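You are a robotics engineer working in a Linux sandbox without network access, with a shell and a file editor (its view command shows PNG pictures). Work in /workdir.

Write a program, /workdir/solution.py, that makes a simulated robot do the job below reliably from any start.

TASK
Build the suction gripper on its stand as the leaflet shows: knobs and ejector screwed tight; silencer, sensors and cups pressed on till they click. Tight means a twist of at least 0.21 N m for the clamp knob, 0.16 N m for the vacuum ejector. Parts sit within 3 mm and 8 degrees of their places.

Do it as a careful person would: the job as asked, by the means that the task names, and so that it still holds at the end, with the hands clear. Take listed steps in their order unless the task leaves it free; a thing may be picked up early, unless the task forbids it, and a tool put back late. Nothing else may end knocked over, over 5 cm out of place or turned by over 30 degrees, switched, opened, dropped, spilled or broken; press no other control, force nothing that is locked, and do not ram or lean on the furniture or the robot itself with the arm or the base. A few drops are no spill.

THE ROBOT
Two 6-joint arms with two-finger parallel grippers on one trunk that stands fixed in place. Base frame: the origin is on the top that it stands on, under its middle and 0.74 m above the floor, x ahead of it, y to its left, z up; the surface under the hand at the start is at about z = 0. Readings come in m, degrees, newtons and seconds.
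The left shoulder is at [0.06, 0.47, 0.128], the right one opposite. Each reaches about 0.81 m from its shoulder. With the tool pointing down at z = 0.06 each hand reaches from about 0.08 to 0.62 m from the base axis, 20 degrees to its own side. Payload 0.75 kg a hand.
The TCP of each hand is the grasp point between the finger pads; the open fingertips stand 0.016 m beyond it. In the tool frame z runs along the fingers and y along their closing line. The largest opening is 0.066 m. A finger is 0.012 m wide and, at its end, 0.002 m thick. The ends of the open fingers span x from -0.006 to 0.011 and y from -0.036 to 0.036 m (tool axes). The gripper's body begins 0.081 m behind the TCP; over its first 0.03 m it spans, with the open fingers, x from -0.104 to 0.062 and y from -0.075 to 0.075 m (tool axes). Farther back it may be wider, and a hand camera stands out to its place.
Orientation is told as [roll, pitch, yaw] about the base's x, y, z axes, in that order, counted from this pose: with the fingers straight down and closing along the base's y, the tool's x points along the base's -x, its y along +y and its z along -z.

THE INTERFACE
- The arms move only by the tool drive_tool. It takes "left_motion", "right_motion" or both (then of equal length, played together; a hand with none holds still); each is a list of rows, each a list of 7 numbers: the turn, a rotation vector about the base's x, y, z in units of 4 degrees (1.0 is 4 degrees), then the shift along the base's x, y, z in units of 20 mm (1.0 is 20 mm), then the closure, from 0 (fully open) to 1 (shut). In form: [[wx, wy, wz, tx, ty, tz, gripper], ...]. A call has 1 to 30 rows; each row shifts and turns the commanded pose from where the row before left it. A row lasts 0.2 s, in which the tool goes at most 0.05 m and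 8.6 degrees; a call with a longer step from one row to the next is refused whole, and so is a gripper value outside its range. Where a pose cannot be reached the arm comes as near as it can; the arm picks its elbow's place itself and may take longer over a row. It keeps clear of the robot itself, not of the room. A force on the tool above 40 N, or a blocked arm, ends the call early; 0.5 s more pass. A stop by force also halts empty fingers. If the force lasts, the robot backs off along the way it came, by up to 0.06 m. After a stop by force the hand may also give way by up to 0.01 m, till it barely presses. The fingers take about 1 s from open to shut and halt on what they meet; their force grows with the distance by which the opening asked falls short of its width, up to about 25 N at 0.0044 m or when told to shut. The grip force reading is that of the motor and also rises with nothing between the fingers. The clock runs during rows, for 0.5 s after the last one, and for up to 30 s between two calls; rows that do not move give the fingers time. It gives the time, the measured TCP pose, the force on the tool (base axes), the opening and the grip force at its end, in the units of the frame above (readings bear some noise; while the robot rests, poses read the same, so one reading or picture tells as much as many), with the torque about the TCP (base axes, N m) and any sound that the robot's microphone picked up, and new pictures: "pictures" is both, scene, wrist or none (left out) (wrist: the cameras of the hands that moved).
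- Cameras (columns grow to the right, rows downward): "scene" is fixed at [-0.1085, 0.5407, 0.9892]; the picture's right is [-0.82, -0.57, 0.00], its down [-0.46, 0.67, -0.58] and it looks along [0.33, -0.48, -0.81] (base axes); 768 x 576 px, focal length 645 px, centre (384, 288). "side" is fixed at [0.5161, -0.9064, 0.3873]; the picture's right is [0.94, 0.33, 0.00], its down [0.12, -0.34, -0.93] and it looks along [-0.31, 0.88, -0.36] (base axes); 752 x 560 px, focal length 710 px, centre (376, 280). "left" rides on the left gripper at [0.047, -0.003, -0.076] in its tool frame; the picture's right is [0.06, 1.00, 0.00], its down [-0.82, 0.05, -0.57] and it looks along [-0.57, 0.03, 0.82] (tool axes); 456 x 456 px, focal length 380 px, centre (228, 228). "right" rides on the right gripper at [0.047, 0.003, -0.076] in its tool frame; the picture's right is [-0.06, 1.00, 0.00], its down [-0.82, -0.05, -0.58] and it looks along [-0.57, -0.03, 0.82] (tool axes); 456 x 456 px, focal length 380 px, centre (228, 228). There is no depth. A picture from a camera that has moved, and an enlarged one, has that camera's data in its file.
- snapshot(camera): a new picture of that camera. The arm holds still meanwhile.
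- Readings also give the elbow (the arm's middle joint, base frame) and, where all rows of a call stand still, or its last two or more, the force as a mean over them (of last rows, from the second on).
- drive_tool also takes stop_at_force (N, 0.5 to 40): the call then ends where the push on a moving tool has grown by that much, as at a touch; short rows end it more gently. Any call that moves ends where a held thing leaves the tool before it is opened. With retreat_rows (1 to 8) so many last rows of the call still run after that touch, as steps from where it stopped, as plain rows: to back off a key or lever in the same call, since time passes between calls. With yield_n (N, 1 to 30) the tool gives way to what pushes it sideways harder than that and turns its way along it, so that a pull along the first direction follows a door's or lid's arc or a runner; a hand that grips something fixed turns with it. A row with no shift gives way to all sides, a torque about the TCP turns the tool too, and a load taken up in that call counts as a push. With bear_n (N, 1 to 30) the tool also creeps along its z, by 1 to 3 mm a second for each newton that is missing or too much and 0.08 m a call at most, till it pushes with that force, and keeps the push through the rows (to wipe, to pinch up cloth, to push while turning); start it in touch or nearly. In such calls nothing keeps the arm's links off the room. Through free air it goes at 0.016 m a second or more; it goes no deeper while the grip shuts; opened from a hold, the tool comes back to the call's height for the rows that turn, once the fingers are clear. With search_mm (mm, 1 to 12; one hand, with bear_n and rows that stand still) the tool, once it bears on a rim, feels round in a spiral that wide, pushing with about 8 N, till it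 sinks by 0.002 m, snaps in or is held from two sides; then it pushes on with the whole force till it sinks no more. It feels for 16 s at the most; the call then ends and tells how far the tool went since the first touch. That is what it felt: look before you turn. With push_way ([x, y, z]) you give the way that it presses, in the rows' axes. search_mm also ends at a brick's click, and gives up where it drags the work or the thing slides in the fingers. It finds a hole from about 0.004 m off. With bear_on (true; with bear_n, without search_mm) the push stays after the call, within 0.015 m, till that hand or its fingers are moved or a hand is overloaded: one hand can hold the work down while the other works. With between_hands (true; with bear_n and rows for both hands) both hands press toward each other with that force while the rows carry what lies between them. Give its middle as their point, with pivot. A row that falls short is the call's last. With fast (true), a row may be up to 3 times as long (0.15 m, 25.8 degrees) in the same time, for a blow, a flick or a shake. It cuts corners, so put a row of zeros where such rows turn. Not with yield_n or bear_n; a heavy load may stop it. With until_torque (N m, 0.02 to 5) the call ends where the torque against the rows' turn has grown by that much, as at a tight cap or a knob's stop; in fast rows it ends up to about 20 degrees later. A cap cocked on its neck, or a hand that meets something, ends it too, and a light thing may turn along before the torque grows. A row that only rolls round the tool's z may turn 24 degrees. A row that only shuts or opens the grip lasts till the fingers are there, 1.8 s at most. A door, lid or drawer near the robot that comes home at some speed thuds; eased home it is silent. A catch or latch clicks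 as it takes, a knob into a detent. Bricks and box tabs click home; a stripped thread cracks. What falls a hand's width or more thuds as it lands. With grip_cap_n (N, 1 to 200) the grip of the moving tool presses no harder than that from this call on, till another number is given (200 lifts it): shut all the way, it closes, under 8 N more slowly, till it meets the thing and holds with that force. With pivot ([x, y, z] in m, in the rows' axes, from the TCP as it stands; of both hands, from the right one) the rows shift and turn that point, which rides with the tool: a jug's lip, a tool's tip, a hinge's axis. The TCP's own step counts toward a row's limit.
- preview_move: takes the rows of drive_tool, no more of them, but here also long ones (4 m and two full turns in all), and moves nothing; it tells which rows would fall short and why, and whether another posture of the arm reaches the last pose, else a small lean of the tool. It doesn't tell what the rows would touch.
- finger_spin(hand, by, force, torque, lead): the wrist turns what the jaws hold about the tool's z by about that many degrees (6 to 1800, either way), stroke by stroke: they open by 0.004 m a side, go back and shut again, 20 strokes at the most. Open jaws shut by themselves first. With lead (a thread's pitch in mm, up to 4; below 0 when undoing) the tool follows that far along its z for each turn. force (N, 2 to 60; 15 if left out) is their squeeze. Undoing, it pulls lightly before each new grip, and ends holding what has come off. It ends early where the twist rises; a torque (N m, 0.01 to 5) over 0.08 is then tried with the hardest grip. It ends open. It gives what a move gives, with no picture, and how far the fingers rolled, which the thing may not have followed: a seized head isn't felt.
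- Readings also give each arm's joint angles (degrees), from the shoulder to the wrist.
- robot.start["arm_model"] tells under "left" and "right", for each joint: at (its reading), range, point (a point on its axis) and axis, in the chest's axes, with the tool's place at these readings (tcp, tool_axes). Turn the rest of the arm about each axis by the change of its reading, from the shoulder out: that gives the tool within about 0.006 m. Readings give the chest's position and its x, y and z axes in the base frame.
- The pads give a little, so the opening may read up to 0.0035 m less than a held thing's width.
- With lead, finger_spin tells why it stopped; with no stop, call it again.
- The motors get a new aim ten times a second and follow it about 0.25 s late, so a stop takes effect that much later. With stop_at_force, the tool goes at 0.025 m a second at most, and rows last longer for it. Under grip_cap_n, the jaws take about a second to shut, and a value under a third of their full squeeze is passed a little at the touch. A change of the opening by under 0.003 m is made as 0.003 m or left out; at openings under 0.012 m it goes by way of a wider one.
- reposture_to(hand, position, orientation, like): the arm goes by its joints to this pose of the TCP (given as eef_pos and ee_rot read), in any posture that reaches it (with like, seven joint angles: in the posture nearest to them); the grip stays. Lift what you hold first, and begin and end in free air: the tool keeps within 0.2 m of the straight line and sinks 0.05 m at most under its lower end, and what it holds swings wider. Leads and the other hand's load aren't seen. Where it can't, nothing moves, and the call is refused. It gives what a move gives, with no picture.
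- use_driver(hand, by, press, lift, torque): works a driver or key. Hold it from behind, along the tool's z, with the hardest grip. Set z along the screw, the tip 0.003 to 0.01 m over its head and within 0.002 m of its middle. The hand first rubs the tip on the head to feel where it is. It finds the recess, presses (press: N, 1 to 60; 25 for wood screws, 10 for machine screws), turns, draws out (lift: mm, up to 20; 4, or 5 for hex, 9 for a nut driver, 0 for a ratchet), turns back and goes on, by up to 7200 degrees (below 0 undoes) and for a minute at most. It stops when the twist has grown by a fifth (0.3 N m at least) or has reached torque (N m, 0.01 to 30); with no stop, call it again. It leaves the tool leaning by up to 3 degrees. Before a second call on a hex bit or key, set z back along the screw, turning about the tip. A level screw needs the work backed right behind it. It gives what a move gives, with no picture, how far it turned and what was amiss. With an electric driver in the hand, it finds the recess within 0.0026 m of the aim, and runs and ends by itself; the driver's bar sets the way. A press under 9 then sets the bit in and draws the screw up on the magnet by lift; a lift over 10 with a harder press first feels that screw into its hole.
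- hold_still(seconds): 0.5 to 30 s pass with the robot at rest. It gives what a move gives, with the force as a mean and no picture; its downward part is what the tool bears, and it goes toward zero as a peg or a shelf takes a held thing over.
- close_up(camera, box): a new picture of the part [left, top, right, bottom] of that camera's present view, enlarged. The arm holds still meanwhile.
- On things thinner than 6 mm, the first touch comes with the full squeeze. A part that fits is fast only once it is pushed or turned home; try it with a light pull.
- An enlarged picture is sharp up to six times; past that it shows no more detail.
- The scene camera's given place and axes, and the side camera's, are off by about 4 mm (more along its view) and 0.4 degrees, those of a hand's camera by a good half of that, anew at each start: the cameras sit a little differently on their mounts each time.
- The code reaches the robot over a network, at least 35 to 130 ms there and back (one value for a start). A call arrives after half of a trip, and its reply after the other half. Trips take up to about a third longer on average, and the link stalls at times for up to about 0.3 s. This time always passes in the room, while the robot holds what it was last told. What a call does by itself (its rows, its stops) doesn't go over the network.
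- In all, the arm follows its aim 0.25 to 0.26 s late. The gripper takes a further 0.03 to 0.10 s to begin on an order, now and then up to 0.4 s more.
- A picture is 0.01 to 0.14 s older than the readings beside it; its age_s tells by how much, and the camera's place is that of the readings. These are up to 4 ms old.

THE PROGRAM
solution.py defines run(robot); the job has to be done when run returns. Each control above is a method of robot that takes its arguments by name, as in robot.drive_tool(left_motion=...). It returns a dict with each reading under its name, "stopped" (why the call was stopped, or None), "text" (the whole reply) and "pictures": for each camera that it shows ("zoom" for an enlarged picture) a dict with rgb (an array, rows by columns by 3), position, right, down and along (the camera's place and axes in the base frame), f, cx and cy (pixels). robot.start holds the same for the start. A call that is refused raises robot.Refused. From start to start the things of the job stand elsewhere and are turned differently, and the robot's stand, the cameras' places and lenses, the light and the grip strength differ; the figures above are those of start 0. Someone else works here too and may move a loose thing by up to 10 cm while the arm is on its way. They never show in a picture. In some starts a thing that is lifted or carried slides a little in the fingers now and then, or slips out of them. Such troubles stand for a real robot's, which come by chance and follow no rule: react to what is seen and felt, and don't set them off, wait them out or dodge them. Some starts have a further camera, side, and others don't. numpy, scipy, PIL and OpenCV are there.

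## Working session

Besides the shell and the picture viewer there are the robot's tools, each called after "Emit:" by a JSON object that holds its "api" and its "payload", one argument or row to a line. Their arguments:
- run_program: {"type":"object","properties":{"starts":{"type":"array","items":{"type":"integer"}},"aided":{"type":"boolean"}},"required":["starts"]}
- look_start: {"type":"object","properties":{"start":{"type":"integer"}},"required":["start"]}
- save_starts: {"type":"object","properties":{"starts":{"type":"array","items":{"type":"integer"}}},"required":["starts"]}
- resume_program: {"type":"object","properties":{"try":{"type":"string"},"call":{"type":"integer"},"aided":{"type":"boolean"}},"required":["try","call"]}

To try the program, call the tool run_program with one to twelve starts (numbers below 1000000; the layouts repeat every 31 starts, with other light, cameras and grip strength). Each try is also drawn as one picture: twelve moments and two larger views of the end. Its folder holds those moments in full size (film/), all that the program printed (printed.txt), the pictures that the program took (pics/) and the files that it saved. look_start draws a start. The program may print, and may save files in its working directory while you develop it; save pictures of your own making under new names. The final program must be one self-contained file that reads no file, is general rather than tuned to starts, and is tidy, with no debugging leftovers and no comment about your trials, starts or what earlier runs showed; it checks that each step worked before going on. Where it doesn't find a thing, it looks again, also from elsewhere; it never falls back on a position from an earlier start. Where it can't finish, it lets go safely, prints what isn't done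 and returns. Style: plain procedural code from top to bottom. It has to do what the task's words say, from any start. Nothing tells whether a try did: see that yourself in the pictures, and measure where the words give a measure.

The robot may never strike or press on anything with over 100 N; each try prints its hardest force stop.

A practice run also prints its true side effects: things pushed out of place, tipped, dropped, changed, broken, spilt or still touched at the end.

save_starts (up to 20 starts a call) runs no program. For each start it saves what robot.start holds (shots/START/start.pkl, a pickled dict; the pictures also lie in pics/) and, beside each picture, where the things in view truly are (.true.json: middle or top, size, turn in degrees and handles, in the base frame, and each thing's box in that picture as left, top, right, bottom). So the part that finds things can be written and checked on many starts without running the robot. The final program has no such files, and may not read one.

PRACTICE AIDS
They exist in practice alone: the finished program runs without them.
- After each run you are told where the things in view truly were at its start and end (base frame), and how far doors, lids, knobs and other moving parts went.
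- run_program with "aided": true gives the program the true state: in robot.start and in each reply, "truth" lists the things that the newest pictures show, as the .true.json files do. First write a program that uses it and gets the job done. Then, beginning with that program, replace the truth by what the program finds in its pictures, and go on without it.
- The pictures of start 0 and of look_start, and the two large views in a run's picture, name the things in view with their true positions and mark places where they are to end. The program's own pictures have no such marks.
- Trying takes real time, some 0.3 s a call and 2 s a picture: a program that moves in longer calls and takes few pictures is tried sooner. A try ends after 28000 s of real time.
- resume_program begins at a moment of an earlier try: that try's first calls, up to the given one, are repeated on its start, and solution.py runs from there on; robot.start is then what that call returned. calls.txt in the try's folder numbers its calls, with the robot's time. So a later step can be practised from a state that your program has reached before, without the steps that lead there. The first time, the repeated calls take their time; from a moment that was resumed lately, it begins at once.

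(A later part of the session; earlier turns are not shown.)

```bash
cd /workdir; cat src/e_parts.py src/f_room.py src/g_move.py
```

```text
def spots(model, colour):
    """Points spread over those faces of a shape that have one colour."""
    points = []
    for hull, paint in zip(model["hulls"], model["colour"]):
        low, high = hull[:16:2], hull[16::2]
        if paint == colour:
            rings = 1 + int(min(high[0, 2] - low[0, 2], 0.025) / 0.005)
            points += [low + (k + 0.5) / rings * (high - low) for k in range(rings)]
            shares = (0.6, 0.85) if np.ptp(hull, axis=0).max() < 0.06 else np.linspace(0.15, 0.9, 8)
            points += [end.mean(0) + s * (end - end.mean(0))[k % 2::2] for end in (low, high) for k, s in enumerate(shares)]
    return np.unique(np.vstack(points).round(6), axis=0) if points else np.zeros((0, 3))


def holds(leans, heights, depths, swivel=0):
    """Ways to hold a part: the fingers' lean against its axis, the height on the axis, the depth from the
    fingertips, and the hand's swivel (90 degrees: by the end faces)."""
    return [(lean * DEG, height * MM, depth * MM, swivel * DEG)
            for lean in sorted({s * a for a in leans for s in PAIR}) for height in heights for depth in depths]


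def part_kind(items, count, colour, rests, width, entry, usual, spare=(), bulk=None, spins=None):
    """A kind of part. It stands on z = 0 as it is built in; rests are the tilts at which it can lie (degrees);
    entry is how far it goes onto its seat; the spare holds are for getting it out of a tight place;
    spins are the turns about its axis that leave it the same, if it is not round."""
    model = shape(items)
    bulk = shape(bulk) if bulk else model
    return {"model": model, "bulk": bulk, "skin": outline(bulk, np.ones(3), 6 * MM)[0], "count": count,
            "spots": {paint: spots(bulk, paint) for paint in (colour, "brass")}, "colour": colour,
            "rests": np.array(rests) * DEG, "width": width * MM, "entry": entry * MM, "spins": spins,
            "holds": usual, "spare": list(spare)}


KINDS = {
    "spine": part_kind(
        block("silver", 0, 20, 15, 108) + lathe("steel", [(20, 4.5), (31.3, 4.5), (32, 3.8)])
        + [i for s in PAIR for i in lathe("steel", [(20, 3.95), (45, 3.95), (46, 2.95)], 0, 85 * s)
           + [("ring", 0, 44 * s, 20, 5)] + block("silver", 20, 24.9, 15, 2.45, 0, 67.5 * s)
           + block("silver", 20, 24.9, 15, 2.45, 0, 102.5 * s)],
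        1, "silver", [0], 30, 10, holds((0, 15, 30), [12], (8, 5)),
        holds([45], [12], [5]) + holds((0, 15), [28], [5.5]) + holds([30], [28], [4.5]), spins=(np.pi / 2, -np.pi / 2)),
    "cross arm": part_kind(
        block("blue", 0, 12, 73, 13) + [("ring", 0, 0, 12, 4.45)]
        + [i for x in (-58, 58) for i in lathe("steel", [(16, 4.95), (41.9, 4.95), (43, 3.85)], x)
           + lathe("brass", [(43, 3.5), (49.7, 3.5), (51, 2.35)], x) + [("cone", x, 0, 12, 16, 8.2, 8.2, "steel")]],
        2, "blue", [0], 26, 26, holds([0], [10], [6]) + holds([15], [10], [4.7]) + holds([30], [10], [4]),
        spins=(0, np.pi)),
    "knob": part_kind(
        rod("brass", 0, 9.5, 8.1) + star(9.5, 14) + star(18.5, 14) + star(20, 12.6)
        + [("ring", 0, 0, 20, 4.75), ("cone", 0, 0, 9.5, 18.5, 12.9, 12.9, "black")]
        + [("cone", 11.4 * np.cos(a), 11.4 * np.sin(a), 9.5, 18.5, 3.6, 3.6, "black") for a in np.arange(6) * np.pi / 3],
        2, "black", [0, 54, 90, 180], 29, 14,
        holds([0], [14], (7, 5)) + holds((25, 45), [14], (6, 4)) + holds([135], [13], [2.5]),
        holds([0], [16], [2.5]) + holds((70, 90, 110, 160), [14], [3]),
        bulk=rod("brass", 0, 9.5, 8.1) + rod("black", 9.5, 20, 15)),
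    "ejector": part_kind(
        lathe("red", [(0, 13.9), (14.4, 13.9), (29.3, 13.9), (30, 13.2)]) + [("ring", 0, 0, 0, 5.5)]
        + lathe("brass", [(30, 3.5), (37, 3.5), (38, 2.6)]),
        1, "red", [90, 0], 28, 12, holds([0], [20], (11, 6)) + holds((40, 45, 50, 90), [16], (8, 5)),
        holds((60, 90, 120), (7, 15, 23), [5]) + holds([90], [19], [8], 90)),
    "silencer": part_kind(
        lathe("white", [(0, 9), (22, 9), (24, 7)]) + [("ring", 0, 0, 0, 4.7)],
        1, "white", [90, 0, 180], 18, 8, holds((0, 20), [15], (8, 5)) + holds((45, 52, 60, 90, 135), [14], (5, 3.5)),
        holds((60, 90, 120), (5, 18), [4]) + holds([90], [12], [6], 90)),
    "sensor": part_kind(
        lathe("brass", [(0, 3.7), (1.3, 5), (11, 5)]) + rod("steel", 11, 41, 8)
        + lathe("orange", [(41, 8), (52, 8), (53, 7)])[1:],
        2, "orange", [90], 16, 11,
        holds((0, 20), [44], [9]) + holds((45, 52, 60), [41], (4.5, 3.5)) + holds((70, 90, 110), [30], [4.5]),
        holds((60, 90, 120), (16, 22, 38, 47), [4]) + holds([90], [26.5], [5], 90)),
    "spring": part_kind(
        rod("yellow", 1.5, 24.5, 8.45) + [("ring", 0, 0, z, 5.3) for z in (0.5, 25.5)],
        4, "yellow", [0, 90], 17, 35, holds((0, 20, 35), [16], (9, 5)) + holds((45, 52, 60, 90), [14], (4.5, 3.5)),
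        holds((0, 30), [21], [4]) + holds((60, 90, 120), (6, 20), [4]) + holds([90], [13], [6], 90),
        bulk=rod("yellow", 0, 26, 8.6)),
    "cup": part_kind(
        lathe("green", [(0, 8.7), (10, 9), (12, 15), (14, 16), (16.1, 14.3), (24, 17.5)]) + [("ring", 0, 0, 0, 4.6)],
        4, "green", [0, 59, 82, 150, 180], 34, 8,
        holds((0, 15, 30, 45, 60), [19], (9, 6)) + holds([90], [17], [2.5]) + holds((125, 140), [3.5], [4]),
        holds((0, 30, 60, 90, 120), [19], [4])),
}


def middle(part):
    return apply(part["T"], KINDS[part["kind"]]["model"]["middle"])


def tilt_of(T):
    return angle(T[:3, 2], EZ)


def level_at(p):
    """The height of what lies under a point: the stand's plate, the tray or the table."""
    for T, half, top in ((S["stand"], (0.08, 0.125), 0.012), (S["tray"], (0.09, 0.12), 0.014)):
        if (abs(apply(inv(T), p)[:2]) < half).all():
            return top
    return 0.0


def resting(kind, p, yaw, tilt):
    """The pose of a part that lies with its middle over a point."""
    R = rot_z(yaw) @ rot_y(tilt)
    centre = R @ KINDS[kind]["model"]["middle"]
    return pose((p[0] - centre[0], p[1] - centre[1], level_at(p) - (KINDS[kind]["skin"] @ R[2]).min()), R)

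# ---------------------------------------------------------------- clearances

PARKED = {"left": np.array([0.33, 0.51, 0.27]), "right": np.array([0.33, -0.51, 0.27])}
# The robot keeps its hands out of these zones round its arms' feet and its trunk.
KEEP_OUT = shape([i for s in PAIR for i in rod("robot", -60, 95, 114, 60, 470 * s) + rod("robot", 95, 160, 58, 60, 470 * s)]
                 + rod("robot", -60, 110, 76) + rod("robot", 110, 800, 55, -8, 0))


def other_side(side):
    return "left" if side == "right" else "right"


def fixtures():
    return [(STAND, S["stand"]), (TRAY, S["tray"])]


def furniture():
    return [(TRUNK, pose())] + [(model, S["leaflet"] @ T) for model, T in LEAFLET_BULK]


def placed_shape(part):
    return KINDS[part["kind"]]["bulk"], part["T"]


def solids(things):
    """All cones and boxes of some placed shapes: centres, axes, half sizes, roundness and reach."""
    centres, axes, halves, rounds = [], [], [], []
    for model, T in things:
        for rows, is_round in ((model["cone"], True), (model["box"], False)):
            half = rows[:, 4:].max(1, initial=0)[:, None] * [1, 1] if is_round else rows[:, 4:]
            centres.append(apply(T, np.c_[rows[:, :2], rows[:, 2:4].mean(1)]))
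            halves.append(np.c_[half, (rows[:, 3] - rows[:, 2]) / 2])
            axes += [T[:3, :3]] * len(rows)
            rounds += [is_round] * len(rows)
    centres, axes, halves = np.vstack(centres), np.array(axes), np.vstack(halves)
    return centres, axes, halves, np.array(rounds), np.einsum("mij,mj->mi", abs(axes), halves)


OWN_ZONES = solids([(KEEP_OUT, pose())])


def others_than(*but):
    """The parts that are not in a hand, except the given ones."""
    return [p for p in S["parts"] if all(p is not b for b in (*but, *S["held"].values()))]


def room(*but, more=()):
    """Everything that a hand has to keep off, except the given parts."""
    return solids(fixtures() + furniture() + [placed_shape(p) for p in [*others_than(*but), *more]])


def distance(space, P, radius=0.0, far=0.03):
    """The least gap between balls round the points P and the solids of a room."""
    centres, axes, halves, rounds, reach = space
    pad = far + np.max(radius)
    near = ((centres + reach > P.min(0) - pad) & (centres - reach < P.max(0) + pad)).all(1)
    if not near.any():
        return far
    local = abs((P[None] - centres[near, None]) @ axes[near])
    out = local - halves[near, None]
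    rings = rounds[near]
    out[rings, :, 0] = np.hypot(local[rings, :, 0], local[rings, :, 1]) - halves[near][rings, :1]
    out[rings, :, 1] = -1
    gaps = np.sqrt((np.maximum(out, 0) ** 2).sum(2)) + np.minimum(out.max(2), 0)
    return min(far, float((gaps - radius).min()))


def finger_points(width):
    one = FINGER + [0, width / 2, 0]
    return np.vstack([one, one * [1, -1, 1]])


def finger_gap(space, T, width):
    return distance(space, apply(T, finger_points(width)), FINGER_BALLS)


def body_gap(space, side, T, q):
    """The least gap of the hand's body and the forearm to the room, the table, the upper arm and the other hand."""
    elbow, wrist = apply(S["base"][side], arm_points(q))
    palm, radius = apply(T, PALM[:, :3]), PALM[:, 3]
    forearm = wrist + np.linspace(0.15, 1, 7)[:, None] * (elbow - wrist)
    upper = SHOULDER[side] + np.linspace(0.15, 0.7, 6)[:, None] * (elbow - SHOULDER[side])
    other = PARKED[other_side(side)] + 0.11 * EZ
    return min(distance(space, palm, radius), distance(space, forearm, 0.035), (palm[:, 2] - radius).min(),
               (np.linalg.norm(palm[:, None] - upper, axis=2) - radius[:, None]).min() - 0.03,
               (np.linalg.norm(palm - other, axis=1) - radius).min() - 0.13)


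def own_gap(T, width):
    """How far the hand stays outside the robot's own zones."""
    return min(distance(OWN_ZONES, apply(T, finger_points(width))), distance(OWN_ZONES, apply(T, PALM[:, :3]), PALM[:, 3]))


def reach(side, T, spare=3 * DEG):
    """Joint angles for a true tool pose, if the arm gets there with room to spare."""
    q = inverse(side, T)
    if q is None or q[2] < 29 * DEG or q[4] < 18 * DEG:
        return None
    read = q - S["offsets"][side]
    return q if (read > Q_LOW + spare).all() and (read < Q_HIGH - spare).all() else None


# ---------------------------------------------------------------- moving the arms

OPEN = 0.066
SLACK = np.array([0.12, 0.68, 0.33, 0.08, 0.14, 0.16]) * DEG    # how far each joint trails its command, by friction
STIFFNESS = np.array([43, 265, 227, 10.4, 37, 10.4])    # of each joint, in N m a radian
AFTER_STOP = np.array([0, 0.8, 0.8, 0, 0, 0])    # how a stop leaves the joints led, as a share of their slack


def call(name, **arguments):
    try:
        reply = getattr(S["robot"], name)(**arguments)
    except S["robot"].Refused as refusal:
        raise RuntimeError("the robot refused: %s" % refusal)
    S["snaps"] += "snap" in str(reply.get("heard"))
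    if "left_eef_pos" in reply:
        S["reply"] = reply
        for side in SIDES:
            q = read_angles(side, read_pose(reply, side))
            S["q"][side] = S["q"][side] if q is None else q
        update_hands()
    return reply


def update_hands():
    S["at"] = {side: forward(side, S["q"][side] + S["offsets"][side]) for side in SIDES}
    for side, part in S["held"].items():
        if part:
            part["T"] = S["at"][side] @ part["in_hand"]


def opening(side):
    return S["reply"][side + "_grip_width"]


def row(A, B, side):
    return [float(v) for v in (*rotvec(B[:3, :3] @ A[:3, :3].T) / (4 * DEG), *(B[:3, 3] - A[:3, 3]) / 0.02,
                               S["closure"][side])]


def rows_to(A, B, side):
    n = int(max(np.linalg.norm(B[:3, 3] - A[:3, 3]) / 0.049, np.linalg.norm(rotvec(B @ inv(A))) / (8.5 * DEG))) + 1
    return [row(between(A, B, i / n), between(A, B, (i + 1) / n), side) for i in range(n)]


def command(q, lead):
    """The pose to ask for, so that the soft joints come to rest at these readings."""
    T = arm_pose(q)
    swung = rot_z(q[0]) @ rot_y(q[1] + q[2])
    droop = [np.cross(axis, T[:3, 2])[2] for axis in (swung[:, 1], swung[:, 2], swung @ rot_z(q[3])[:, 1])]
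    fore = np.sin(q[1] + q[2])
    sag = [0, 0.4 * droop[0] - 1.22 * np.sin(q[1] + CRANK) - 0.36 * fore, -0.39 * fore, 0.43 * droop[1],
           0.38 * droop[2], 0]
    return arm_pose(q + np.array(sag) * DEG + SLACK * lead)


def last_command(side):
    q = S["q"][side]
    return command(q + 0.3 * np.clip(S["aim"][side] - q, -0.3 * DEG, 0.3 * DEG), S["lead"][side])


def drive(side, rows, **options):
    """Play rows on one arm. Raises an error if the hand loses what it holds."""
    reply = call("drive_tool", **{side + "_motion": rows}, **options)
    if not reply["stopped"] and "out of reach" in reply["text"]:
        reply["stopped"] = "out of reach"
    if reply["stopped"]:
        S["lead"][side], S["aim"][side] = AFTER_STOP, S["q"][side]
    part = S["held"][side]
    if part and S["closure"][side] == 1 and opening(side) < 0.4 * span(part["kind"], part["in_hand"]):
        S["held"][side] = None
        lose(part)
        raise RuntimeError("the %s slipped out of the hand" % part["kind"])
    return reply


def follow(side, path, rest=0, **options):
    """Drive along true joint angles, leading each joint by what its friction takes."""
    begin, lead = S["q"][side], S["lead"][side]
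    rows, before, aim = [], begin, last_command(side)
    for q in path:
        q = q - S["offsets"][side]
        lead = np.clip(lead + (q - before) / (0.25 * DEG + 0.3 * SLACK), -1, 1)
        ahead = command(q, lead)
        rows += rows_to(aim, ahead, side)
        before, aim = q, ahead
    rows += [row(aim, aim, side)] * rest
    S["aim"][side] = before
    pictures = options.pop("pictures", None)
    while rows:
        now, rows = (rows, []) if len(rows) <= 30 else (rows[:26], rows[26:])
        wanted = {"pictures": pictures} if pictures and not rows else {}
        reply = drive(side, now, **options, **wanted)
        if reply["stopped"]:
            raise RuntimeError("the %s arm was stopped: %s" % (side, reply["stopped"]))
    stuck = abs(S["q"][side] - begin) < 0.08 * DEG
    S["lead"][side] = np.where(stuck, np.clip(lead + (before - S["q"][side]) / SLACK, -1, 1), lead)
    return reply


def eased(n):
    s = np.arange(1, n + 1) / n
    return 0.6 * s + 0.2 * (1 - np.cos(np.pi * s))


def swing(side, q0, q1):
    """An even path in joint space."""
    samples = [forward(side, q0 + s * (q1 - q0)) for s in np.linspace(0, 1, 5)]
    n = max(max(np.linalg.norm(b[:3, 3] - a[:3, 3]) / 0.036, np.linalg.norm(rotvec(b @ inv(a))) / (6.5 * DEG))
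            for a, b in zip(samples, samples[1:]))
    return [q0 + s * (q1 - q0) for s in eased(int(4 * n) + 1)]


def line(side, A, B, pace=0.02):
    """Joint angles along a straight line."""
    n = int(max(np.linalg.norm(B[:3, 3] - A[:3, 3]) / pace, np.linalg.norm(rotvec(B @ inv(A))) / (5 * DEG))) + 1
    path = [inverse(side, between(A, B, s)) for s in (0, *eased(n))]
    if any(q is None for q in path) or abs(np.diff(path, axis=0)).max() > 0.6:
        raise RuntimeError("a straight move is out of reach")
    return path[1:]


def straight(side, T, pace=0.02, **options):
    return follow(side, line(side, S["at"][side], T, pace), **options)


def way_up(side, height):
    """A path that raises the hand: straight up, or by the shoulder where the arm cannot do that."""
    goal, q = shifted(S["at"][side], height * EZ), S["q"][side] + S["offsets"][side]
    if reach(side, goal, 0) is not None and reach(side, S["at"][side], 0) is not None:
        return line(side, S["at"][side], goal, 0.012)
    return swing(side, q, q - [0, height / 0.5, 0, 0, 0, 0])


def miss(side, T, point=(0.004, 0, 0.016)):
    return apply(T, point) - apply(S["at"][side], point)


def settle(side, T, within=0.5 * MM, point=(0.004, 0, 0.016), tries=4):
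    """Correct the hand's pose in small steps till a point of it is in place."""
    for _ in range(tries):
        if np.linalg.norm(miss(side, T, point)) < within and np.linalg.norm(rotvec(T @ inv(S["at"][side]))) < 0.7 * DEG:
            return
        straight(side, T, 0.004)


def arm_gap(space, side, q, width, floor=0.0):
    """The least gap of an arm and what it holds to the room and to a level over the table."""
    T, held = forward(side, q), S["held"][side]
    gap = min(body_gap(space, side, T, q), finger_gap(space, T, width), T[2, 3] - 0.016 - floor, own_gap(T, width) + 0.012)
    if held:
        points = apply(T @ held["in_hand"], KINDS[held["kind"]]["skin"])
        gap = min(gap, distance(space, points), points[:, 2].min() - floor, distance(OWN_ZONES, points) + 0.012)
    return gap


def is_clear(space, side, path, width, ends, margin):
    """Whether a path keeps a margin to everything, which may shrink towards its ends: (place, gap there).
    Away from them the hand also has to pass over parts that nobody has seen."""
    for q in path:
        p = forward(side, q)[:3, 3]
        floor = min(0.042, *(np.linalg.norm((p - end)[:2]) for end, _ in ends))
        wanted = min(margin, *(gap - 0.25 * abs(gap) - 0.001 + 0.1 * np.linalg.norm(p - end) for end, gap in ends))
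        if arm_gap(space, side, q, width, floor) < wanted:
            return False
    return True


def raised(side, q, height, most=0.57):
    """The same wrist angles with the wrist at least so high, drawn in as far as that needs."""
    T = forward(side, q)
    out = (T[:3, 3] - HAND * T[:3, 2] - SHOULDER[side])
    rise = max(height - T[2, 3], 0)
    radius = np.hypot(*out[:2])
    inward = radius - np.clip(radius, 0.22, min(most, np.sqrt(max(0.585 ** 2 - (out[2] + rise) ** 2, 0.05))))
    up = inverse(side, shifted(T, rise * EZ - inward * unit(out * [1, 1, 0])))
    if up is None:
        return q
    up[3:] = np.where(abs(up[3:] - q[3:]) > 1, q[3:], up[3:])
    return np.clip(up, Q_LOW + S["offsets"][side] + 2 * DEG, Q_HIGH + S["offsets"][side] - 2 * DEG)


def route(side, goal, space):
    """The lowest way through free air to some joint angles."""
    here = S["q"][side] + S["offsets"][side]
    width = max(opening(side), OPEN * (1 - S["closure"][side]))
    ends = [(forward(side, q)[:3, 3], arm_gap(space, side, q, width)) for q in (here, goal)]
    ways = [[]]
    for most in (0.57, 0.45, 0.33):
        for height in (0.11, 0.15, 0.19, 0.24):
            a, b = raised(side, here, height, most), raised(side, goal, height, most)
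            ways += [[a], [b], [a, b], [a, np.r_[a[:3], b[3:]], b], [a, np.r_[b[:3], a[3:]], b]]
    for margin in (0.018, 0.009, 0.004) if ends[1][1] > 0 else ():
        for vias in ways:
            stops = [here] + vias + [goal]
            path = [q for a, b in zip(stops, stops[1:]) if abs(a - b).max() > 1e-6 for q in swing(side, a, b)] or [goal]
            if is_clear(space, side, path, width, ends, margin):
                return path
    raise RuntimeError("there is no clear way for the %s arm" % side)


def travel(side, T, **options):
    park(other_side(side))
    S["busy"], goal = side, inverse(side, T)
    if goal is None:
        raise RuntimeError("a place is out of the %s arm's reach" % side)
    return follow(side, route(side, goal, room()), **options)


def set_opening(side, width):
    S["closure"][side] = float(np.clip(1 - width / OPEN, 0, 1))


def grip(side, width, force=200):
    """Open or shut the fingers. First the joints are eased to the middle of their slack, so that they won't creep."""
    ease = row(last_command(side), command(S["q"][side], np.zeros(6)), side)
    S["lead"][side], S["aim"][side] = np.zeros(6), S["q"][side]
    set_opening(side, width)
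    drive(side, [ease] + [row(pose(), pose(), side)] * (1 if force > 10 else 4), grip_cap_n=force)


def open_up(side):
    """Open the empty hand fully on its next move. From beside the robot's own body it rises first."""
    if S["closure"][side] > 0 and own_gap(S["at"][side], OPEN) < 0.006:
        follow(side, way_up(side, 0.045))
    set_opening(side, OPEN)


def roll(side, by, step=23 * DEG, **options):
    """Turn the hand about its own axis. Gives the angle turned and whether the turn was stopped."""
    begin, n = S["q"][side][5], int(abs(by) / step) + 1
    one = row(pose(), pose(R=turn(command(S["q"][side], S["lead"][side])[:3, 2] * by / n)), side)
    stopped = drive(side, [one] * n, **options)["stopped"]
    S["aim"][side] = S["q"][side]
    return S["q"][side][5] - begin, bool(stopped)


def bearing(side):
    """How hard the hand pushes down, the joints' friction included."""
    return S["reply"].get(side + "_mean force", S["reply"][side + "_force"])[2]


def twist(side):
    """How hard the hand twists about its own axis."""
    return -np.array(S["reply"][side + "_wrist_torque"]) @ arm_pose(S["q"][side])[:3, 2]


def feel_round(side, way):
    """Bear lightly along a true direction and feel round in a small spiral till the held part sinks."""
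    q = inverse(side, shifted(S["at"][side], 0.004 * way))
    if q is not None:
        told_way = unit(arm_pose(q - S["offsets"][side])[:3, 3] - arm_pose(S["q"][side])[:3, 3])
        drive(side, [row(pose(), pose(), side)] * 2, bear_n=6, search_mm=3, push_way=told_way.tolist())
        S["lead"][side], S["aim"][side] = AFTER_STOP, S["q"][side]


def wobble(side, point):
    """Rock the hand all round about a point of it, so that a part that is caught on a rim walks into place."""
    rest = command(S["aim"][side], S["lead"][side])
    as_told = rest[:3, :3] @ S["at"][side][:3, :3].T
    leans = [3.5 * DEG * min(1, k / 3) * as_told @ rot_z(k * np.pi / 5)[:, 0] for k in range(24)]
    poses = [nudged(rest, apply(rest, point), np.r_[0, 0, 0, lean]) for lean in leans] + [rest] * 2
    drive(side, [row(a, b, side) for a, b in zip(poses, poses[1:])])
    S["lead"][side] = np.clip(S["lead"][side] + (S["aim"][side] - S["q"][side]) / SLACK, -1, 1)


def press(side, point, way, forces):
    """Press a point of the hand ever harder along a true direction till something snaps, then ease off.
    Each joint is led by what its share of the force bends it, so the push stays straight."""
    q, snaps, begin = S["q"][side], S["snaps"], apply(S["at"][side], point)
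    levers = np.array([apply(forward(side, q + S["offsets"][side] + 1e-6 * e), point) - begin for e in np.eye(6)]) / 1e-6
    slack = arm_angles(command(q, np.zeros(6)))
    asked = command(S["aim"][side], S["lead"][side])
    for force in (*forces, 0):
        if force and (S["snaps"] > snaps or bearing(side) > 35 or np.linalg.norm(apply(S["at"][side], point) - begin) > 0.008):
            continue
        ahead = arm_pose(slack + levers @ way * force / STIFFNESS)
        rows = [row(between(asked, ahead, i / 3), between(asked, ahead, (i + 1) / 3), side) for i in range(3)]
        stopped = drive(side, rows + [row(ahead, ahead, side)] * 3)["stopped"]
        note('press', force, np.array(S["reply"].get(side + "_mean force", [0])), (apply(S["at"][side], point) - begin) * 1000, S["snaps"] - snaps)
        if stopped:
            return
        asked = ahead
    S["lead"][side], S["aim"][side] = np.zeros(6), q


def tool_pose(p, yaw=0.0, tilt=0.0):
    """Fingers down, then leant so that the camera's side comes down, then turned about the vertical."""
    return pose(p, rot_z(yaw) @ rot_y(-tilt) @ DOWN)


def backed(T, far):
    return shifted(T, -far * T[:3, 2])


def park(side):
    T = tool_pose(PARKED[side])
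    if np.linalg.norm(S["at"][side][:3, 3] - T[:3, 3]) > 0.04:
        S["busy"] = side
        follow(side, route(side, inverse(side, T), room()))
```

```bash
cd /workdir; cat src/k_plan.py src/l_pick.py
```

```text
# ---------------------------------------------------------------- choosing grasps

# The leaflet's steps: the kind of part, the step that carries it (None: the stand) and its place there (mm).
STEPS = ([("spine", None, (0, 0, 36))]
         + [("cross arm", 0, (0, 85 * s, 20)) for s in PAIR] + [("knob", 0, (0, 85 * s, 32)) for s in PAIR]
         + [("ejector", 0, (0, 0, 20)), ("silencer", 5, (0, 0, 30))] + [("sensor", 0, (0, 44 * s, 9)) for s in PAIR]
         + [(kind, arm, (58 * s, 0, z)) for kind, z in (("spring", 16), ("cup", 43)) for arm in (1, 2) for s in PAIR])
SCREWED, PRESSED = ("knob", "ejector"), ("silencer", "sensor", "cup")
SPOTS = np.array([(x, y, 0) for x in np.arange(0.07, 0.52, 0.02) for y in np.arange(-0.46, 0.47, 0.02)])
RELAY = 3.0    # the cost of setting a part down and taking it again, against that of an awkward grasp


def seat_pose(step):
    _, carrier, place = STEPS[step]
    under = S["stand"] if carrier is None else S["built"][carrier]["T"] if carrier in S["built"] else seat_pose(carrier)
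    return under @ pose(np.array(place) * MM)


def still_to_come():
    return [{"kind": STEPS[step][0], "T": seat_pose(step)} for step in range(len(STEPS)) if step not in S["built"]]


def hold_pose(kind, hold, spin=0.0):
    """A part's pose in the tool's frame."""
    lean, height, depth, swivel = hold
    across = 0 if kind in SCREWED and lean == 0 else 3.8 * MM
    return pose((across, 0, 0.016 - depth), rot_z(swivel) @ rot_y(np.pi - lean) @ rot_z(spin)) @ pose((0, 0, -height))


def endways(in_hand):
    return abs(in_hand[1, 2]) > 0.7


def span(kind, in_hand):
    """A part's width between the fingers."""
    if endways(in_hand):
        return np.ptp(KINDS[kind]["skin"][:, 2])
    by_neck = kind == "cup" and apply(inv(in_hand), [0.004, 0, 0.012])[2] < 0.009
    by_stud = kind == "spine" and abs(in_hand[1, 1]) > 0.7
    return 0.018 if by_neck else 0.009 if by_stud else KINDS[kind]["width"]


def levelled(kind, T):
    """The same pose of a round part, turned about its axis till its y is level."""
    if KINDS[kind]["spins"] or tilt_of(T) < 0.2 or tilt_of(T) > np.pi - 0.2:
        return T
    return pose(T[:3, 3], rot_z(np.arctan2(T[1, 2], T[0, 2])) @ rot_y(tilt_of(T)))


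def spins_of(kind, T, hold):
    """The turns about a lying part's axis from which a hold can be taken, each with its cost."""
    if KINDS[kind]["spins"]:
        return [(spin + (np.pi / 2 if hold[1] > 0.02 else 0), 0) for spin in KINDS[kind]["spins"]]
    if abs(T[2, 2]) > 0.98:
        return [(spin * DEG, 0) for spin in range(0, 360, 60 if kind == "knob" else 15)]
    cants = (0, 25, -25) if hold in KINDS[kind]["spare"] else (0,)
    return [((spin + cant) * DEG, abs(cant) / 40) for spin in (0, 180) for cant in cants]


def lowest(kind, T):
    return apply(T, KINDS[kind]["skin"])[:, 2].min()


def hand_cost(space, side, T, widths, floor, rise=0.03, graze=0.0, leeway=0.0):
    """How awkward it is to have the hand at a pose and to get there, and the best opening; None if it can't be.
    The fingers' sloping backs may graze things by so much; leeway is taken off all margins."""
    spare = 3 * DEG - 8 * leeway
    q = reach(side, T, spare)
    if q is None or any(reach(side, near, spare) is None for near in (shifted(T, rise * EZ), backed(T, 0.05 - 8 * leeway))):
        return None
    if apply(T, finger_points(widths[0]))[:, 2].min() < floor + 0.4 * MM - leeway:
        return None
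    body = min(body_gap(space, side, T, q), body_gap(space, side, backed(T, 0.05), q))
    if body < 0.004 - leeway:
        return None
    gaps, own = [], min(own_gap(T, widths[-1]), own_gap(backed(T, 0.05), widths[-1]) + 0.005) + leeway
    for width in widths:
        points = np.vstack([apply(near, finger_points(width)) for near in (T, backed(T, 0.018), shifted(T, 0.015 * EZ))])
        points[:, 2] = np.maximum(points[:, 2], floor + 0.009)
        gap = distance(space, points, np.tile(FINGER_BALLS, 3), 0.007) + graze + leeway / 2
        gaps.append(min(gap, 0.007, 0.3 * own + 0.002))
    if max(gaps) < 0.3 * MM:
        return None
    failed = sum(cost for s, tried, cost in S["failed"] if s == side and alike_poses(T, tried, 0.015, 20 * DEG))
    strain = failed + max(0, 42 * DEG - q[2]) * 3 + max(0, 35 * DEG - q[4]) * 3 + 0.1 * abs(q[5]) + 0.1 * abs(q[3])
    return 0.002 / max(gaps) + 0.008 / body + strain, widths[int(np.argmax(gaps))]


def best_pick(space, side, kind, T, hold, near=None):
    """The handiest way to take a lying part by a hold: cost, its pose in the hand and the opening. None if there is none.
    With near, a grasp that was planned before is brought up to date, and its margins may shrink a little."""
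    T = levelled(kind, T)
    floor = lowest(kind, T)
    options = []
    for spin, cost in spins_of(kind, T, hold):
        in_hand = hold_pose(kind, hold, spin)
        widths = np.minimum(span(kind, in_hand) + np.array([15, 10, 6]) * MM, OPEN)
        found = hand_cost(space, side, T @ inv(in_hand), widths, floor, graze=2 * MM * (hold in KINDS[kind]["spare"]),
                          leeway=max(S["leeway"], 0 if near is None else MM))
        if found:
            apart = 0 if near is None else np.linalg.norm(rotvec(near @ in_hand @ inv(T)))
            options.append((found[0] + cost + apart, in_hand, found[1]))
    return min(options, key=lambda o: o[0], default=None)


def best_put(space, side, kind, in_hand, targets, rise=0.03, leeway=0.0):
    """The handiest of some poses to bring a held part to: cost, that pose and the opening to let go with."""
    options, widths = [], span(kind, in_hand) + np.array([12, 7]) * MM
    for T in targets:
        found = hand_cost(space, side, T @ inv(in_hand), widths, lowest(kind, T), rise, leeway=leeway)
        if found:
            options.append((found[0], T, found[1]))
    return min(options, key=lambda o: o[0], default=None)


def put_as_held(side, targets, rise=0.03):
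    """The same for a part as it has come to lie in the hand, with smaller margins if need be."""
    part, space = S["held"][side], room()
    return (best_put(space, side, part["kind"], part["in_hand"], targets, rise)
            or best_put(space, side, part["kind"], part["in_hand"], targets, rise, 3 * MM))


def turned(kind, T):
    """All poses that leave a part the same as at T."""
    return [T @ pose(R=rot_z(a)) for a in ((0, np.pi) if KINDS[kind]["spins"] else np.arange(0, 360, 15) * DEG)]


def alike(kind, T, in_hand):
    """The poses like T in which a held part can be set down."""
    if abs(T[2, 2]) > 0.98:
        return turned(kind, T)
    if endways(in_hand):
        return [T @ pose(R=rot_z(-np.arctan2(in_hand[2, 1], in_hand[2, 0])))]
    closing = in_hand[1, :3]
    return [T @ pose(R=rot_z(a + np.arctan2(closing[0], closing[1]))) for a in (0, np.pi)]


def hold_cost(kind, hold):
    if hold in KINDS[kind]["spare"]:
        return 6 + 2 * hold[3] + 100 * abs(hold[1] - KINDS[kind]["model"]["middle"][2])
    deepest = max(h[2] for h in KINDS[kind]["holds"] if h[:2] == hold[:2])
    return 1.5 * abs(hold[0]) + (0.8 if hold[2] < deepest else 0)


def view_cost(kind, hold):
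    """The camera sees best how a held part meets its seat if it looks nearly along the part's axis."""
    return 0 if KINDS[kind]["spins"] else 3 * max(0, -hold[0]) + (4 * max(0, hold[0] - 15 * DEG) if kind == "cup" else 0)


def first_spin(kind):
    return (KINDS[kind]["spins"] or (0,))[0]


def finishes(step):
    """The hands and holds that can bring a part to its seat, each with its cost."""
    kind = STEPS[step][0]
    space, out = room(), []
    for side in SIDES:
        for hold in KINDS[kind]["holds"]:
            if abs(hold[0]) <= (0 if kind in SCREWED else 61 * DEG):
                put = best_put(space, side, kind, hold_pose(kind, hold, first_spin(kind)), turned(kind, seat_pose(step)),
                               KINDS[kind]["entry"] + 0.025)
                if put:
                    out.append((put[0] + hold_cost(kind, hold) + view_cost(kind, hold), side, hold))
    return sorted(out)


def any_grasp(kind):
    return sorted((hold_cost(kind, hold), side, hold) for side in SIDES for hold in KINDS[kind]["holds"]
                  if abs(hold[0]) <= 61 * DEG)


def best_way(space, kind, T, ends, bar=1e3):
    """The cheapest pick that suits one of some (cost, hand, hold): a plan, or None."""
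    best = None
    for cost, side, hold in ends:
        if cost + 0.5 >= (best["cost"] if best else bar):
            break
        pick = best_pick(space, side, kind, T, hold)
        if pick and cost + pick[0] < (best["cost"] if best else bar):
            best = {"cost": cost + pick[0], "side": side, "hold": hold, "in_hand": pick[1], "width": pick[2]}
    return best


def lay_downs(kind, spot, tilt):
    if tilt == 0 and not KINDS[kind]["spins"]:
        return [resting(kind, spot, 0, 0)]
    return [resting(kind, spot, yaw * DEG, tilt) for yaw in range(0, 180 if tilt == 0 else 360, 30)]


def free_spots(part, sides):
    """Clear places on the table that the given hands reach, the handiest first."""
    space = room(part, more=still_to_come())
    wanted = KINDS[part["kind"]]["width"] / 2 + 0.035
    out = []
    for spot in SPOTS:
        far = [np.linalg.norm((spot - SHOULDER[side])[:2]) for side in sides]
        if max(far) < 0.66 and min(far) > 0.24:
            gap = distance(space, spot[None] + 0.008 * EZ, far=wanted)
            if gap > wanted - 0.022:
                out.append((40 * (wanted - gap) + sum(12 * max(0, f - 0.5) for f in far)
                            + np.linalg.norm(spot - middle(part)) + np.linalg.norm(spot - S["stand"][:3, 3]), spot))
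    return [spot for _, spot in sorted(out, key=lambda o: o[0])]


def best_relay(part, ends, bar=1e3):
    """The cheapest way to set a part down where one of some (cost, hand, hold) can take it: a plan, or None."""
    kind = part["kind"]
    here, clear, later = room(), room(part), room(part, more=still_to_come())
    picks = []
    for group in ("holds", "spare"):
        if not picks or picks[0][0] > 3.5:
            found = [(side, hold, best_pick(here, side, kind, part["T"], hold)) for side in SIDES for hold in KINDS[kind][group]]
            picks += [(pick[0] + 0.4 * hold_cost(kind, hold), side, hold, pick) for side, hold, pick in found if pick]
            picks.sort(key=lambda p: p[0])
    best = None
    for tilt in ([0.0] if 0 in KINDS[kind]["rests"] else []) + ([np.pi / 2] if not KINDS[kind]["spins"] else []):
        for giver, taker in {(p[1], e[1]) for p in picks for e in ends}:
            tried, hits = [], 0
            for spot in free_spots(part, {giver, taker}):
                if hits >= 2 or len(tried) >= 14:
                    break
                if any(np.linalg.norm(spot - other) < 0.03 for other in tried):
                    continue
                tried.append(spot)
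                for T in lay_downs(kind, spot, tilt):
                    limit = (best["cost"] if best else bar) - RELAY - picks[0][0] - 0.5 - tilt
                    if distance(later, apply(T, KINDS[kind]["skin"])) < 0.01:
                        continue
                    then = best_way(later, kind, T, [e for e in ends if e[1] == taker], limit)
                    for cost, side, hold, pick in picks if then else ():
                        put = side == giver and best_put(clear, side, kind, pick[1], alike(kind, T, pick[1]))
                        if put:
                            hits += 1
                            cost += put[0] + then["cost"] + RELAY + tilt
                            if cost < (best["cost"] if best else bar):
                                best = {"cost": cost, "side": side, "hold": hold, "in_hand": pick[1], "width": pick[2],
                                        "spot": T}
                            break
    return best


def plan_to_clear(part):
    plan = best_relay(part, any_grasp(part["kind"]))
    return plan and dict(plan, part=part)


def plan_to_make_room(shapes, but):
    """A plan that takes away the nearest loose part round some placed shapes, or None."""
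    space = solids(shapes)
    gaps = [(distance(space, apply(p["T"], KINDS[p["kind"]]["skin"]), far=0.05), p) for p in loose() if p is not but]
    plans = (plan_to_clear(p) for gap, p in sorted(gaps, key=lambda g: g[0]) if gap < 0.04)
    return next((plan for plan in plans if plan), None)


def plan_for(step):
    """Which part to take for a step, how, and whether to set it down on the way: a plan, or None."""
    kind, ends, space = STEPS[step][0], finishes(step), room()
    if not ends:
        return plan_to_make_room([(KINDS[kind]["bulk"], seat_pose(step))], None)
    parts = sorted(loose(kind), key=lambda p: -p["merit"])[:sum(p["kind"] == kind for p in still_to_come())]
    best = None
    for part in parts:
        plan = best_way(space, kind, part["T"], ends, best["cost"] if best else 1e3)
        best = dict(plan, part=part) if plan else best
    for goal in (ends, any_grasp(kind)):
        for part in parts:
            if not best or goal is ends and best["cost"] > RELAY + ends[0][0] + 1.7:
                plan = best_relay(part, goal, best["cost"] if best else 1e3)
                best = dict(plan, part=part) if plan else best
    for part in parts:
        best = best or plan_to_make_room([placed_shape(part)], part)
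    return best


def hemmed_in(part):
    """Whether a part lies where the growing gripper would cover it or keep the hands from it."""
    kind, later = part["kind"], still_to_come()
    if (abs(apply(inv(S["stand"]), middle(part))[:2]) > (0.14, 0.18)).any() or KINDS[kind]["spins"]:
        return False
    near = distance(solids([placed_shape(p) for p in later]), apply(part["T"], KINDS[kind]["skin"])) < 0.012
    return near or best_way(room(more=later), kind, part["T"], any_grasp(kind), 3.2 + tilt_of(part["T"])) is None

# ---------------------------------------------------------------- picking up and setting down

HOVER = 0.065
PADS = np.array([0.004, 0, 0.01])    # where the fingers grip, in the tool's frame
CUP_GRIP = 6    # N; a firmer grip squashes a cup


def around(part):
    return middle(part) + KINDS[part["kind"]]["model"]["radius"] * np.vstack([np.eye(3), -np.eye(3)])


def examine(view, part):
    """Find out from an enlarged picture how a loose part lies. Gives the part, or None if it is not there."""
    kind, K = part["kind"], KINDS[part["kind"]]
    before, was = part["T"], middle(part)
    detect(view)
    near = [p for p in loose(kind) if np.linalg.norm(middle(p) - was) < 0.03]
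    if not near:
        return None
    part = min(near, key=lambda p: np.linalg.norm(middle(p) - was))
    views = [view]
    if not K["spins"]:
        views = [zoom(view, around(part))]
        views.insert(0, halved(views[0]))
        survey_maps(views[0])
    views[0]["bench"] |= cover(views[0], [placed_shape(part)], grow=0.009) & (views[0]["free"] > 0)
    best = identify_anew(views[0], part, tries=6)
    if not best or best["merit"] < 0.4:
        lose(part)
        return None
    others = in_the_way(views, K["model"], best["T"], [part])
    lean = 1.0 if K["spins"] else 3.0
    as_before = identify(views[0], kind, [before], [part]) or best
    fits = [fit(views, K["model"], T, lying_belief(kind, T, 3, lean), others, (5, 4, 3, 2, 1.5, 1.5))
            for T in (best["T"], as_before["T"])]
    T, agree = fits[int(fits[1][1] > fits[0][1] + 0.05 and as_before["merit"] > 0.3)][:2]
    part.update(best, T=T)
    if kind == "silencer":
        orient(views[1], part)
    note('examine', kind, middle(part) * 1000, tilt_of(T) / DEG, 'merit', best["merit"], 'agree', agree, 'moved', (middle(part) - was) * 1000)
    return part


def look_for_hole(part):
    """Look at the lying silencer's ends until it is plain which of them has the hole."""
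    heading = np.arctan2(part["T"][1, 2], part["T"][0, 2])
    sides = sorted(SIDES, key=lambda side: np.linalg.norm(SHOULDER[side] - middle(part)) - 0.2 * (side == S["busy"]))
    for side, end in [(side, end) for side in sides for end in ((0, 180), (180,), (0,))]:
        yaws = heading + np.add.outer(end, [0, 15, -15]).ravel() * DEG
        view = look(side, middle(part), (0.17, 0.22, 0.28), yaws, (0.55, 0.45, 0.7))
        part = examine(view, part) if view else part
        if not part or "hole" in part:
            return
    part["hole"] = -part["T"][:3, 2]


def feel(views, side):
    """Measure how the held part sits in the hand. Gives how well the pictures agree."""
    part, tool = S["held"][side], views[0]["tool"]
    K, centre = KINDS[part["kind"]], apply(tool, PADS)
    kept = min(1, (opening(side) + 0.003) / span(part["kind"], part["in_hand"])) if part["kind"] == "cup" else 1
    mean = tool @ np.diag([1, kept, 1, 1]) @ part["in_hand"]
    prior = belief(centre, (1, 0.6, 1), (1.5, 5, 1.5), tool[:3, :3])

    def refined(start):
        rough = fit(views[:1], K["model"], start, prior, mean=mean)[0]
        T, agree = fit(views, K["model"], rough, prior, reaches=(4, 3, 2, 1.5, 1.2), mean=mean)[:2]
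        moved = np.linalg.norm(apply(T, K["skin"][::20]) - apply(mean, K["skin"][::20]), axis=1).mean()
        return agree - 20 * moved, agree, T

    best = refined(mean)
    if best[1] < 0.9 * part["agreed"]:
        swung = [nudged(mean, centre, np.r_[0, 0, 0, pitch * DEG * tool[:3, 1]]) for pitch in (-21, -14, -7, 0, 7, 14, 21)]
        starts = swung + [T for start in swung for _, T in slide(views[0], K["model"], start, 24)]
        best = max(best, *map(refined, starts), key=lambda f: f[0])
    _, agree, T = best
    change = inv(tool) @ T @ inv(mean) @ tool
    slip = np.r_[apply(change, PADS) - PADS, rotvec(change)]
    note('feel', part["kind"], 'agree', agree, 'shift', slip[:3] * 1000, 'turn', slip[3:] / DEG)
    if agree > 0.4:
        part["in_hand"] = nudged(part["in_hand"], PADS, slip * [1, 0, 1, 0, 1, 0])    # the pads allow no other slip
        part["agreed"] = max(agree, 0.55)
        update_hands()
    return agree


def close_on(side, part, in_hand, width):
    """From just before a part, go in and shut the fingers on it. True if they hold it."""
    kind, grasp = part["kind"], part["T"] @ inv(in_hand)
    settle(side, backed(grasp, 0.018), 1.5 * MM, tries=2)
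    straight(side, backed(grasp, 0.004), 0.007)
    straight(side, grasp, 0.004)
    settle(side, grasp, 1.0 * MM, tries=3)
    note('grasp miss', miss(side, grasp) * 1000, S["reply"][side + "_force"])
    grip(side, 0, CUP_GRIP if kind == "cup" else 200)
    note('gripped', opening(side) * 1000, S["reply"][side + "_grasp_force"], miss(side, grasp) * 1000)
    if not -(0.016 if kind == "cup" else 0.006) < opening(side) - span(kind, in_hand) < 0.004 or opening(side) < 0.4 * span(kind, in_hand):
        S["failed"].append((side, grasp, 2.5))
        let_go(side, width)
        return False
    off = apply(inv(S["at"][side]) @ grasp, [0, 0, 0.01]) - [0, 0, 0.01]
    part.update(in_hand=shifted(in_hand, off * [1, 0, 1]), agreed=0.8)
    S["held"][side] = part
    update_hands()
    return True


def lift_off(side):
    """A path that lifts the held part. From beside an arm's foot, where it can catch, it is drawn away first."""
    part, here, space = S["held"][side], S["at"][side], room()
    skin = apply(part["T"], KINDS[part["kind"]]["skin"])
    away = min(((point - foot[:3, 3]) * [1, 1, 0] for foot in S["base"].values() for point in skin), key=np.linalg.norm)
    if np.linalg.norm(away) > 0.122:
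        return way_up(side, 0.03)
    ways = [rot_z(a) @ (0.126 * unit(away) - away) / np.cos(a) + 0.003 * EZ for a in np.array([0, 25, -25, 50, -50]) * DEG]
    clear = shifted(here, max(ways, key=lambda way: distance(space, skin + way, far=0.003)))
    return line(side, here, clear, 0.008) + line(side, clear, shifted(clear, 0.027 * EZ), 0.012)


def hover(side, grasp):
    """The pose before a grasp from which the open hand looks at the part."""
    poses = [backed(grasp, far) for far in (HOVER, 0.05, 0.085, 0.105)]
    return max(poses, key=lambda T: -1 if reach(side, T) is None else min(own_gap(T, OPEN), 0.008))


def pick_up(plan):
    """Look at the plan's part from close by and take it. False if it has to be planned anew."""
    side, part = plan["side"], plan["part"]
    kind, model = part["kind"], KINDS[part["kind"]]["model"]
    before = levelled(kind, part["T"]) @ inv(plan["in_hand"])
    S["trying"] = side, before
    part = examine(view_from(side, hover(side, before)), part)
    pick = part and best_pick(room(), side, kind, part["T"], plan["hold"], near=before)
    if not pick or not alike_poses(levelled(kind, part["T"]) @ inv(pick[1]), before, 0.025, 35 * DEG):
        return False
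    _, in_hand, width = pick
    part["T"] = levelled(kind, part["T"])
    grasp = part["T"] @ inv(in_hand)
    grip(side, width)
    path = line(side, S["at"][side], backed(grasp, 0.045)) + line(side, backed(grasp, 0.045), backed(grasp, 0.022), 0.012)
    closer = view_after(side, path)
    survey_maps(closer)
    others = in_the_way([closer], model, part["T"], [part])
    T, agree = fit([closer], model, part["T"], lying_belief(kind, part["T"], 2), others)[:2]
    note('closer', agree, (T[:3, 3] - part["T"][:3, 3]) * 1000, showing(closer, kind, T, others))
    if agree < 0.3 or showing(closer, kind, T, others)[1] < 0.1:
        straight(side, backed(grasp, 0.05))
        lose(part)
        return False
    part["T"] = shifted(part["T"], apply(T, model["middle"]) - middle(part))
    if not close_on(side, part, in_hand, width):
        lose(part)
        return False
    feel([view_after(side, lift_off(side))], side)
    return True


def release_width(side):
    """The opening that frees the held part and keeps the fingers clear of what stands round it."""
    part, space = S["held"][side], room()
    widths = np.minimum(span(part["kind"], part["in_hand"]) + np.array([12, 9, 6]) * MM, OPEN)
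    return max(widths, key=lambda width: min(finger_gap(space, S["at"][side], width), 0.002))


def draw_back(side):
    """Draw the empty hand back along its axis, or upward where it has no room for that. Gives the view from there."""
    here = S["at"][side]
    near = backed(here, 0.025)
    for end in (backed(here, HOVER), backed(here, 0.05), shifted(near, 0.03 * EZ)):
        if reach(side, end, 0) is not None and own_gap(end, opening(side)) > -0.004:
            try:
                return view_after(side, line(side, here, near, 0.01) + line(side, near, end))
            except RuntimeError:
                break
    return view_after(side, way_up(side, 0.05))


def let_go(side, width):
    grip(side, width)
    S["held"][side] = None
    return draw_back(side)


def set_down(side, spot):
    """Lay the held part on the table, as at the pose spot or turned about its axis."""
    part = S["held"][side]
    kind = part["kind"]
    put = put_as_held(side, alike(kind, spot, part["in_hand"]))
    if not put:
        raise RuntimeError("the %s cannot be set down" % kind)
    _, T, width = put
    view = view_from(side, shifted(T @ inv(part["in_hand"]), 0.03 * EZ))
    feel([view], side)
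    detect(view)
    goal = T @ inv(part["in_hand"])
    goal[2, 3] += max(0, lowest(kind, T) + MM - apply(goal, finger_points(width))[:, 2].min())
    if distance(solids([placed_shape(p) for p in others_than()]), apply(T, KINDS[kind]["skin"])) < 0.004:
        raise RuntimeError("something lies where the %s was to be set down" % kind)
    straight(side, shifted(goal, 0.006 * EZ), 0.01)
    straight(side, shifted(goal, 0.001 * EZ), 0.004)
    straight(side, shifted(goal, -0.0015 * EZ), 0.003)
    note('down', miss(side, goal) * 1000, S["reply"][side + "_force"])
    view = let_go(side, width)
    part.update(T=T, grain=1.0, hole=-T[:3, 2])
    detect(view)
```

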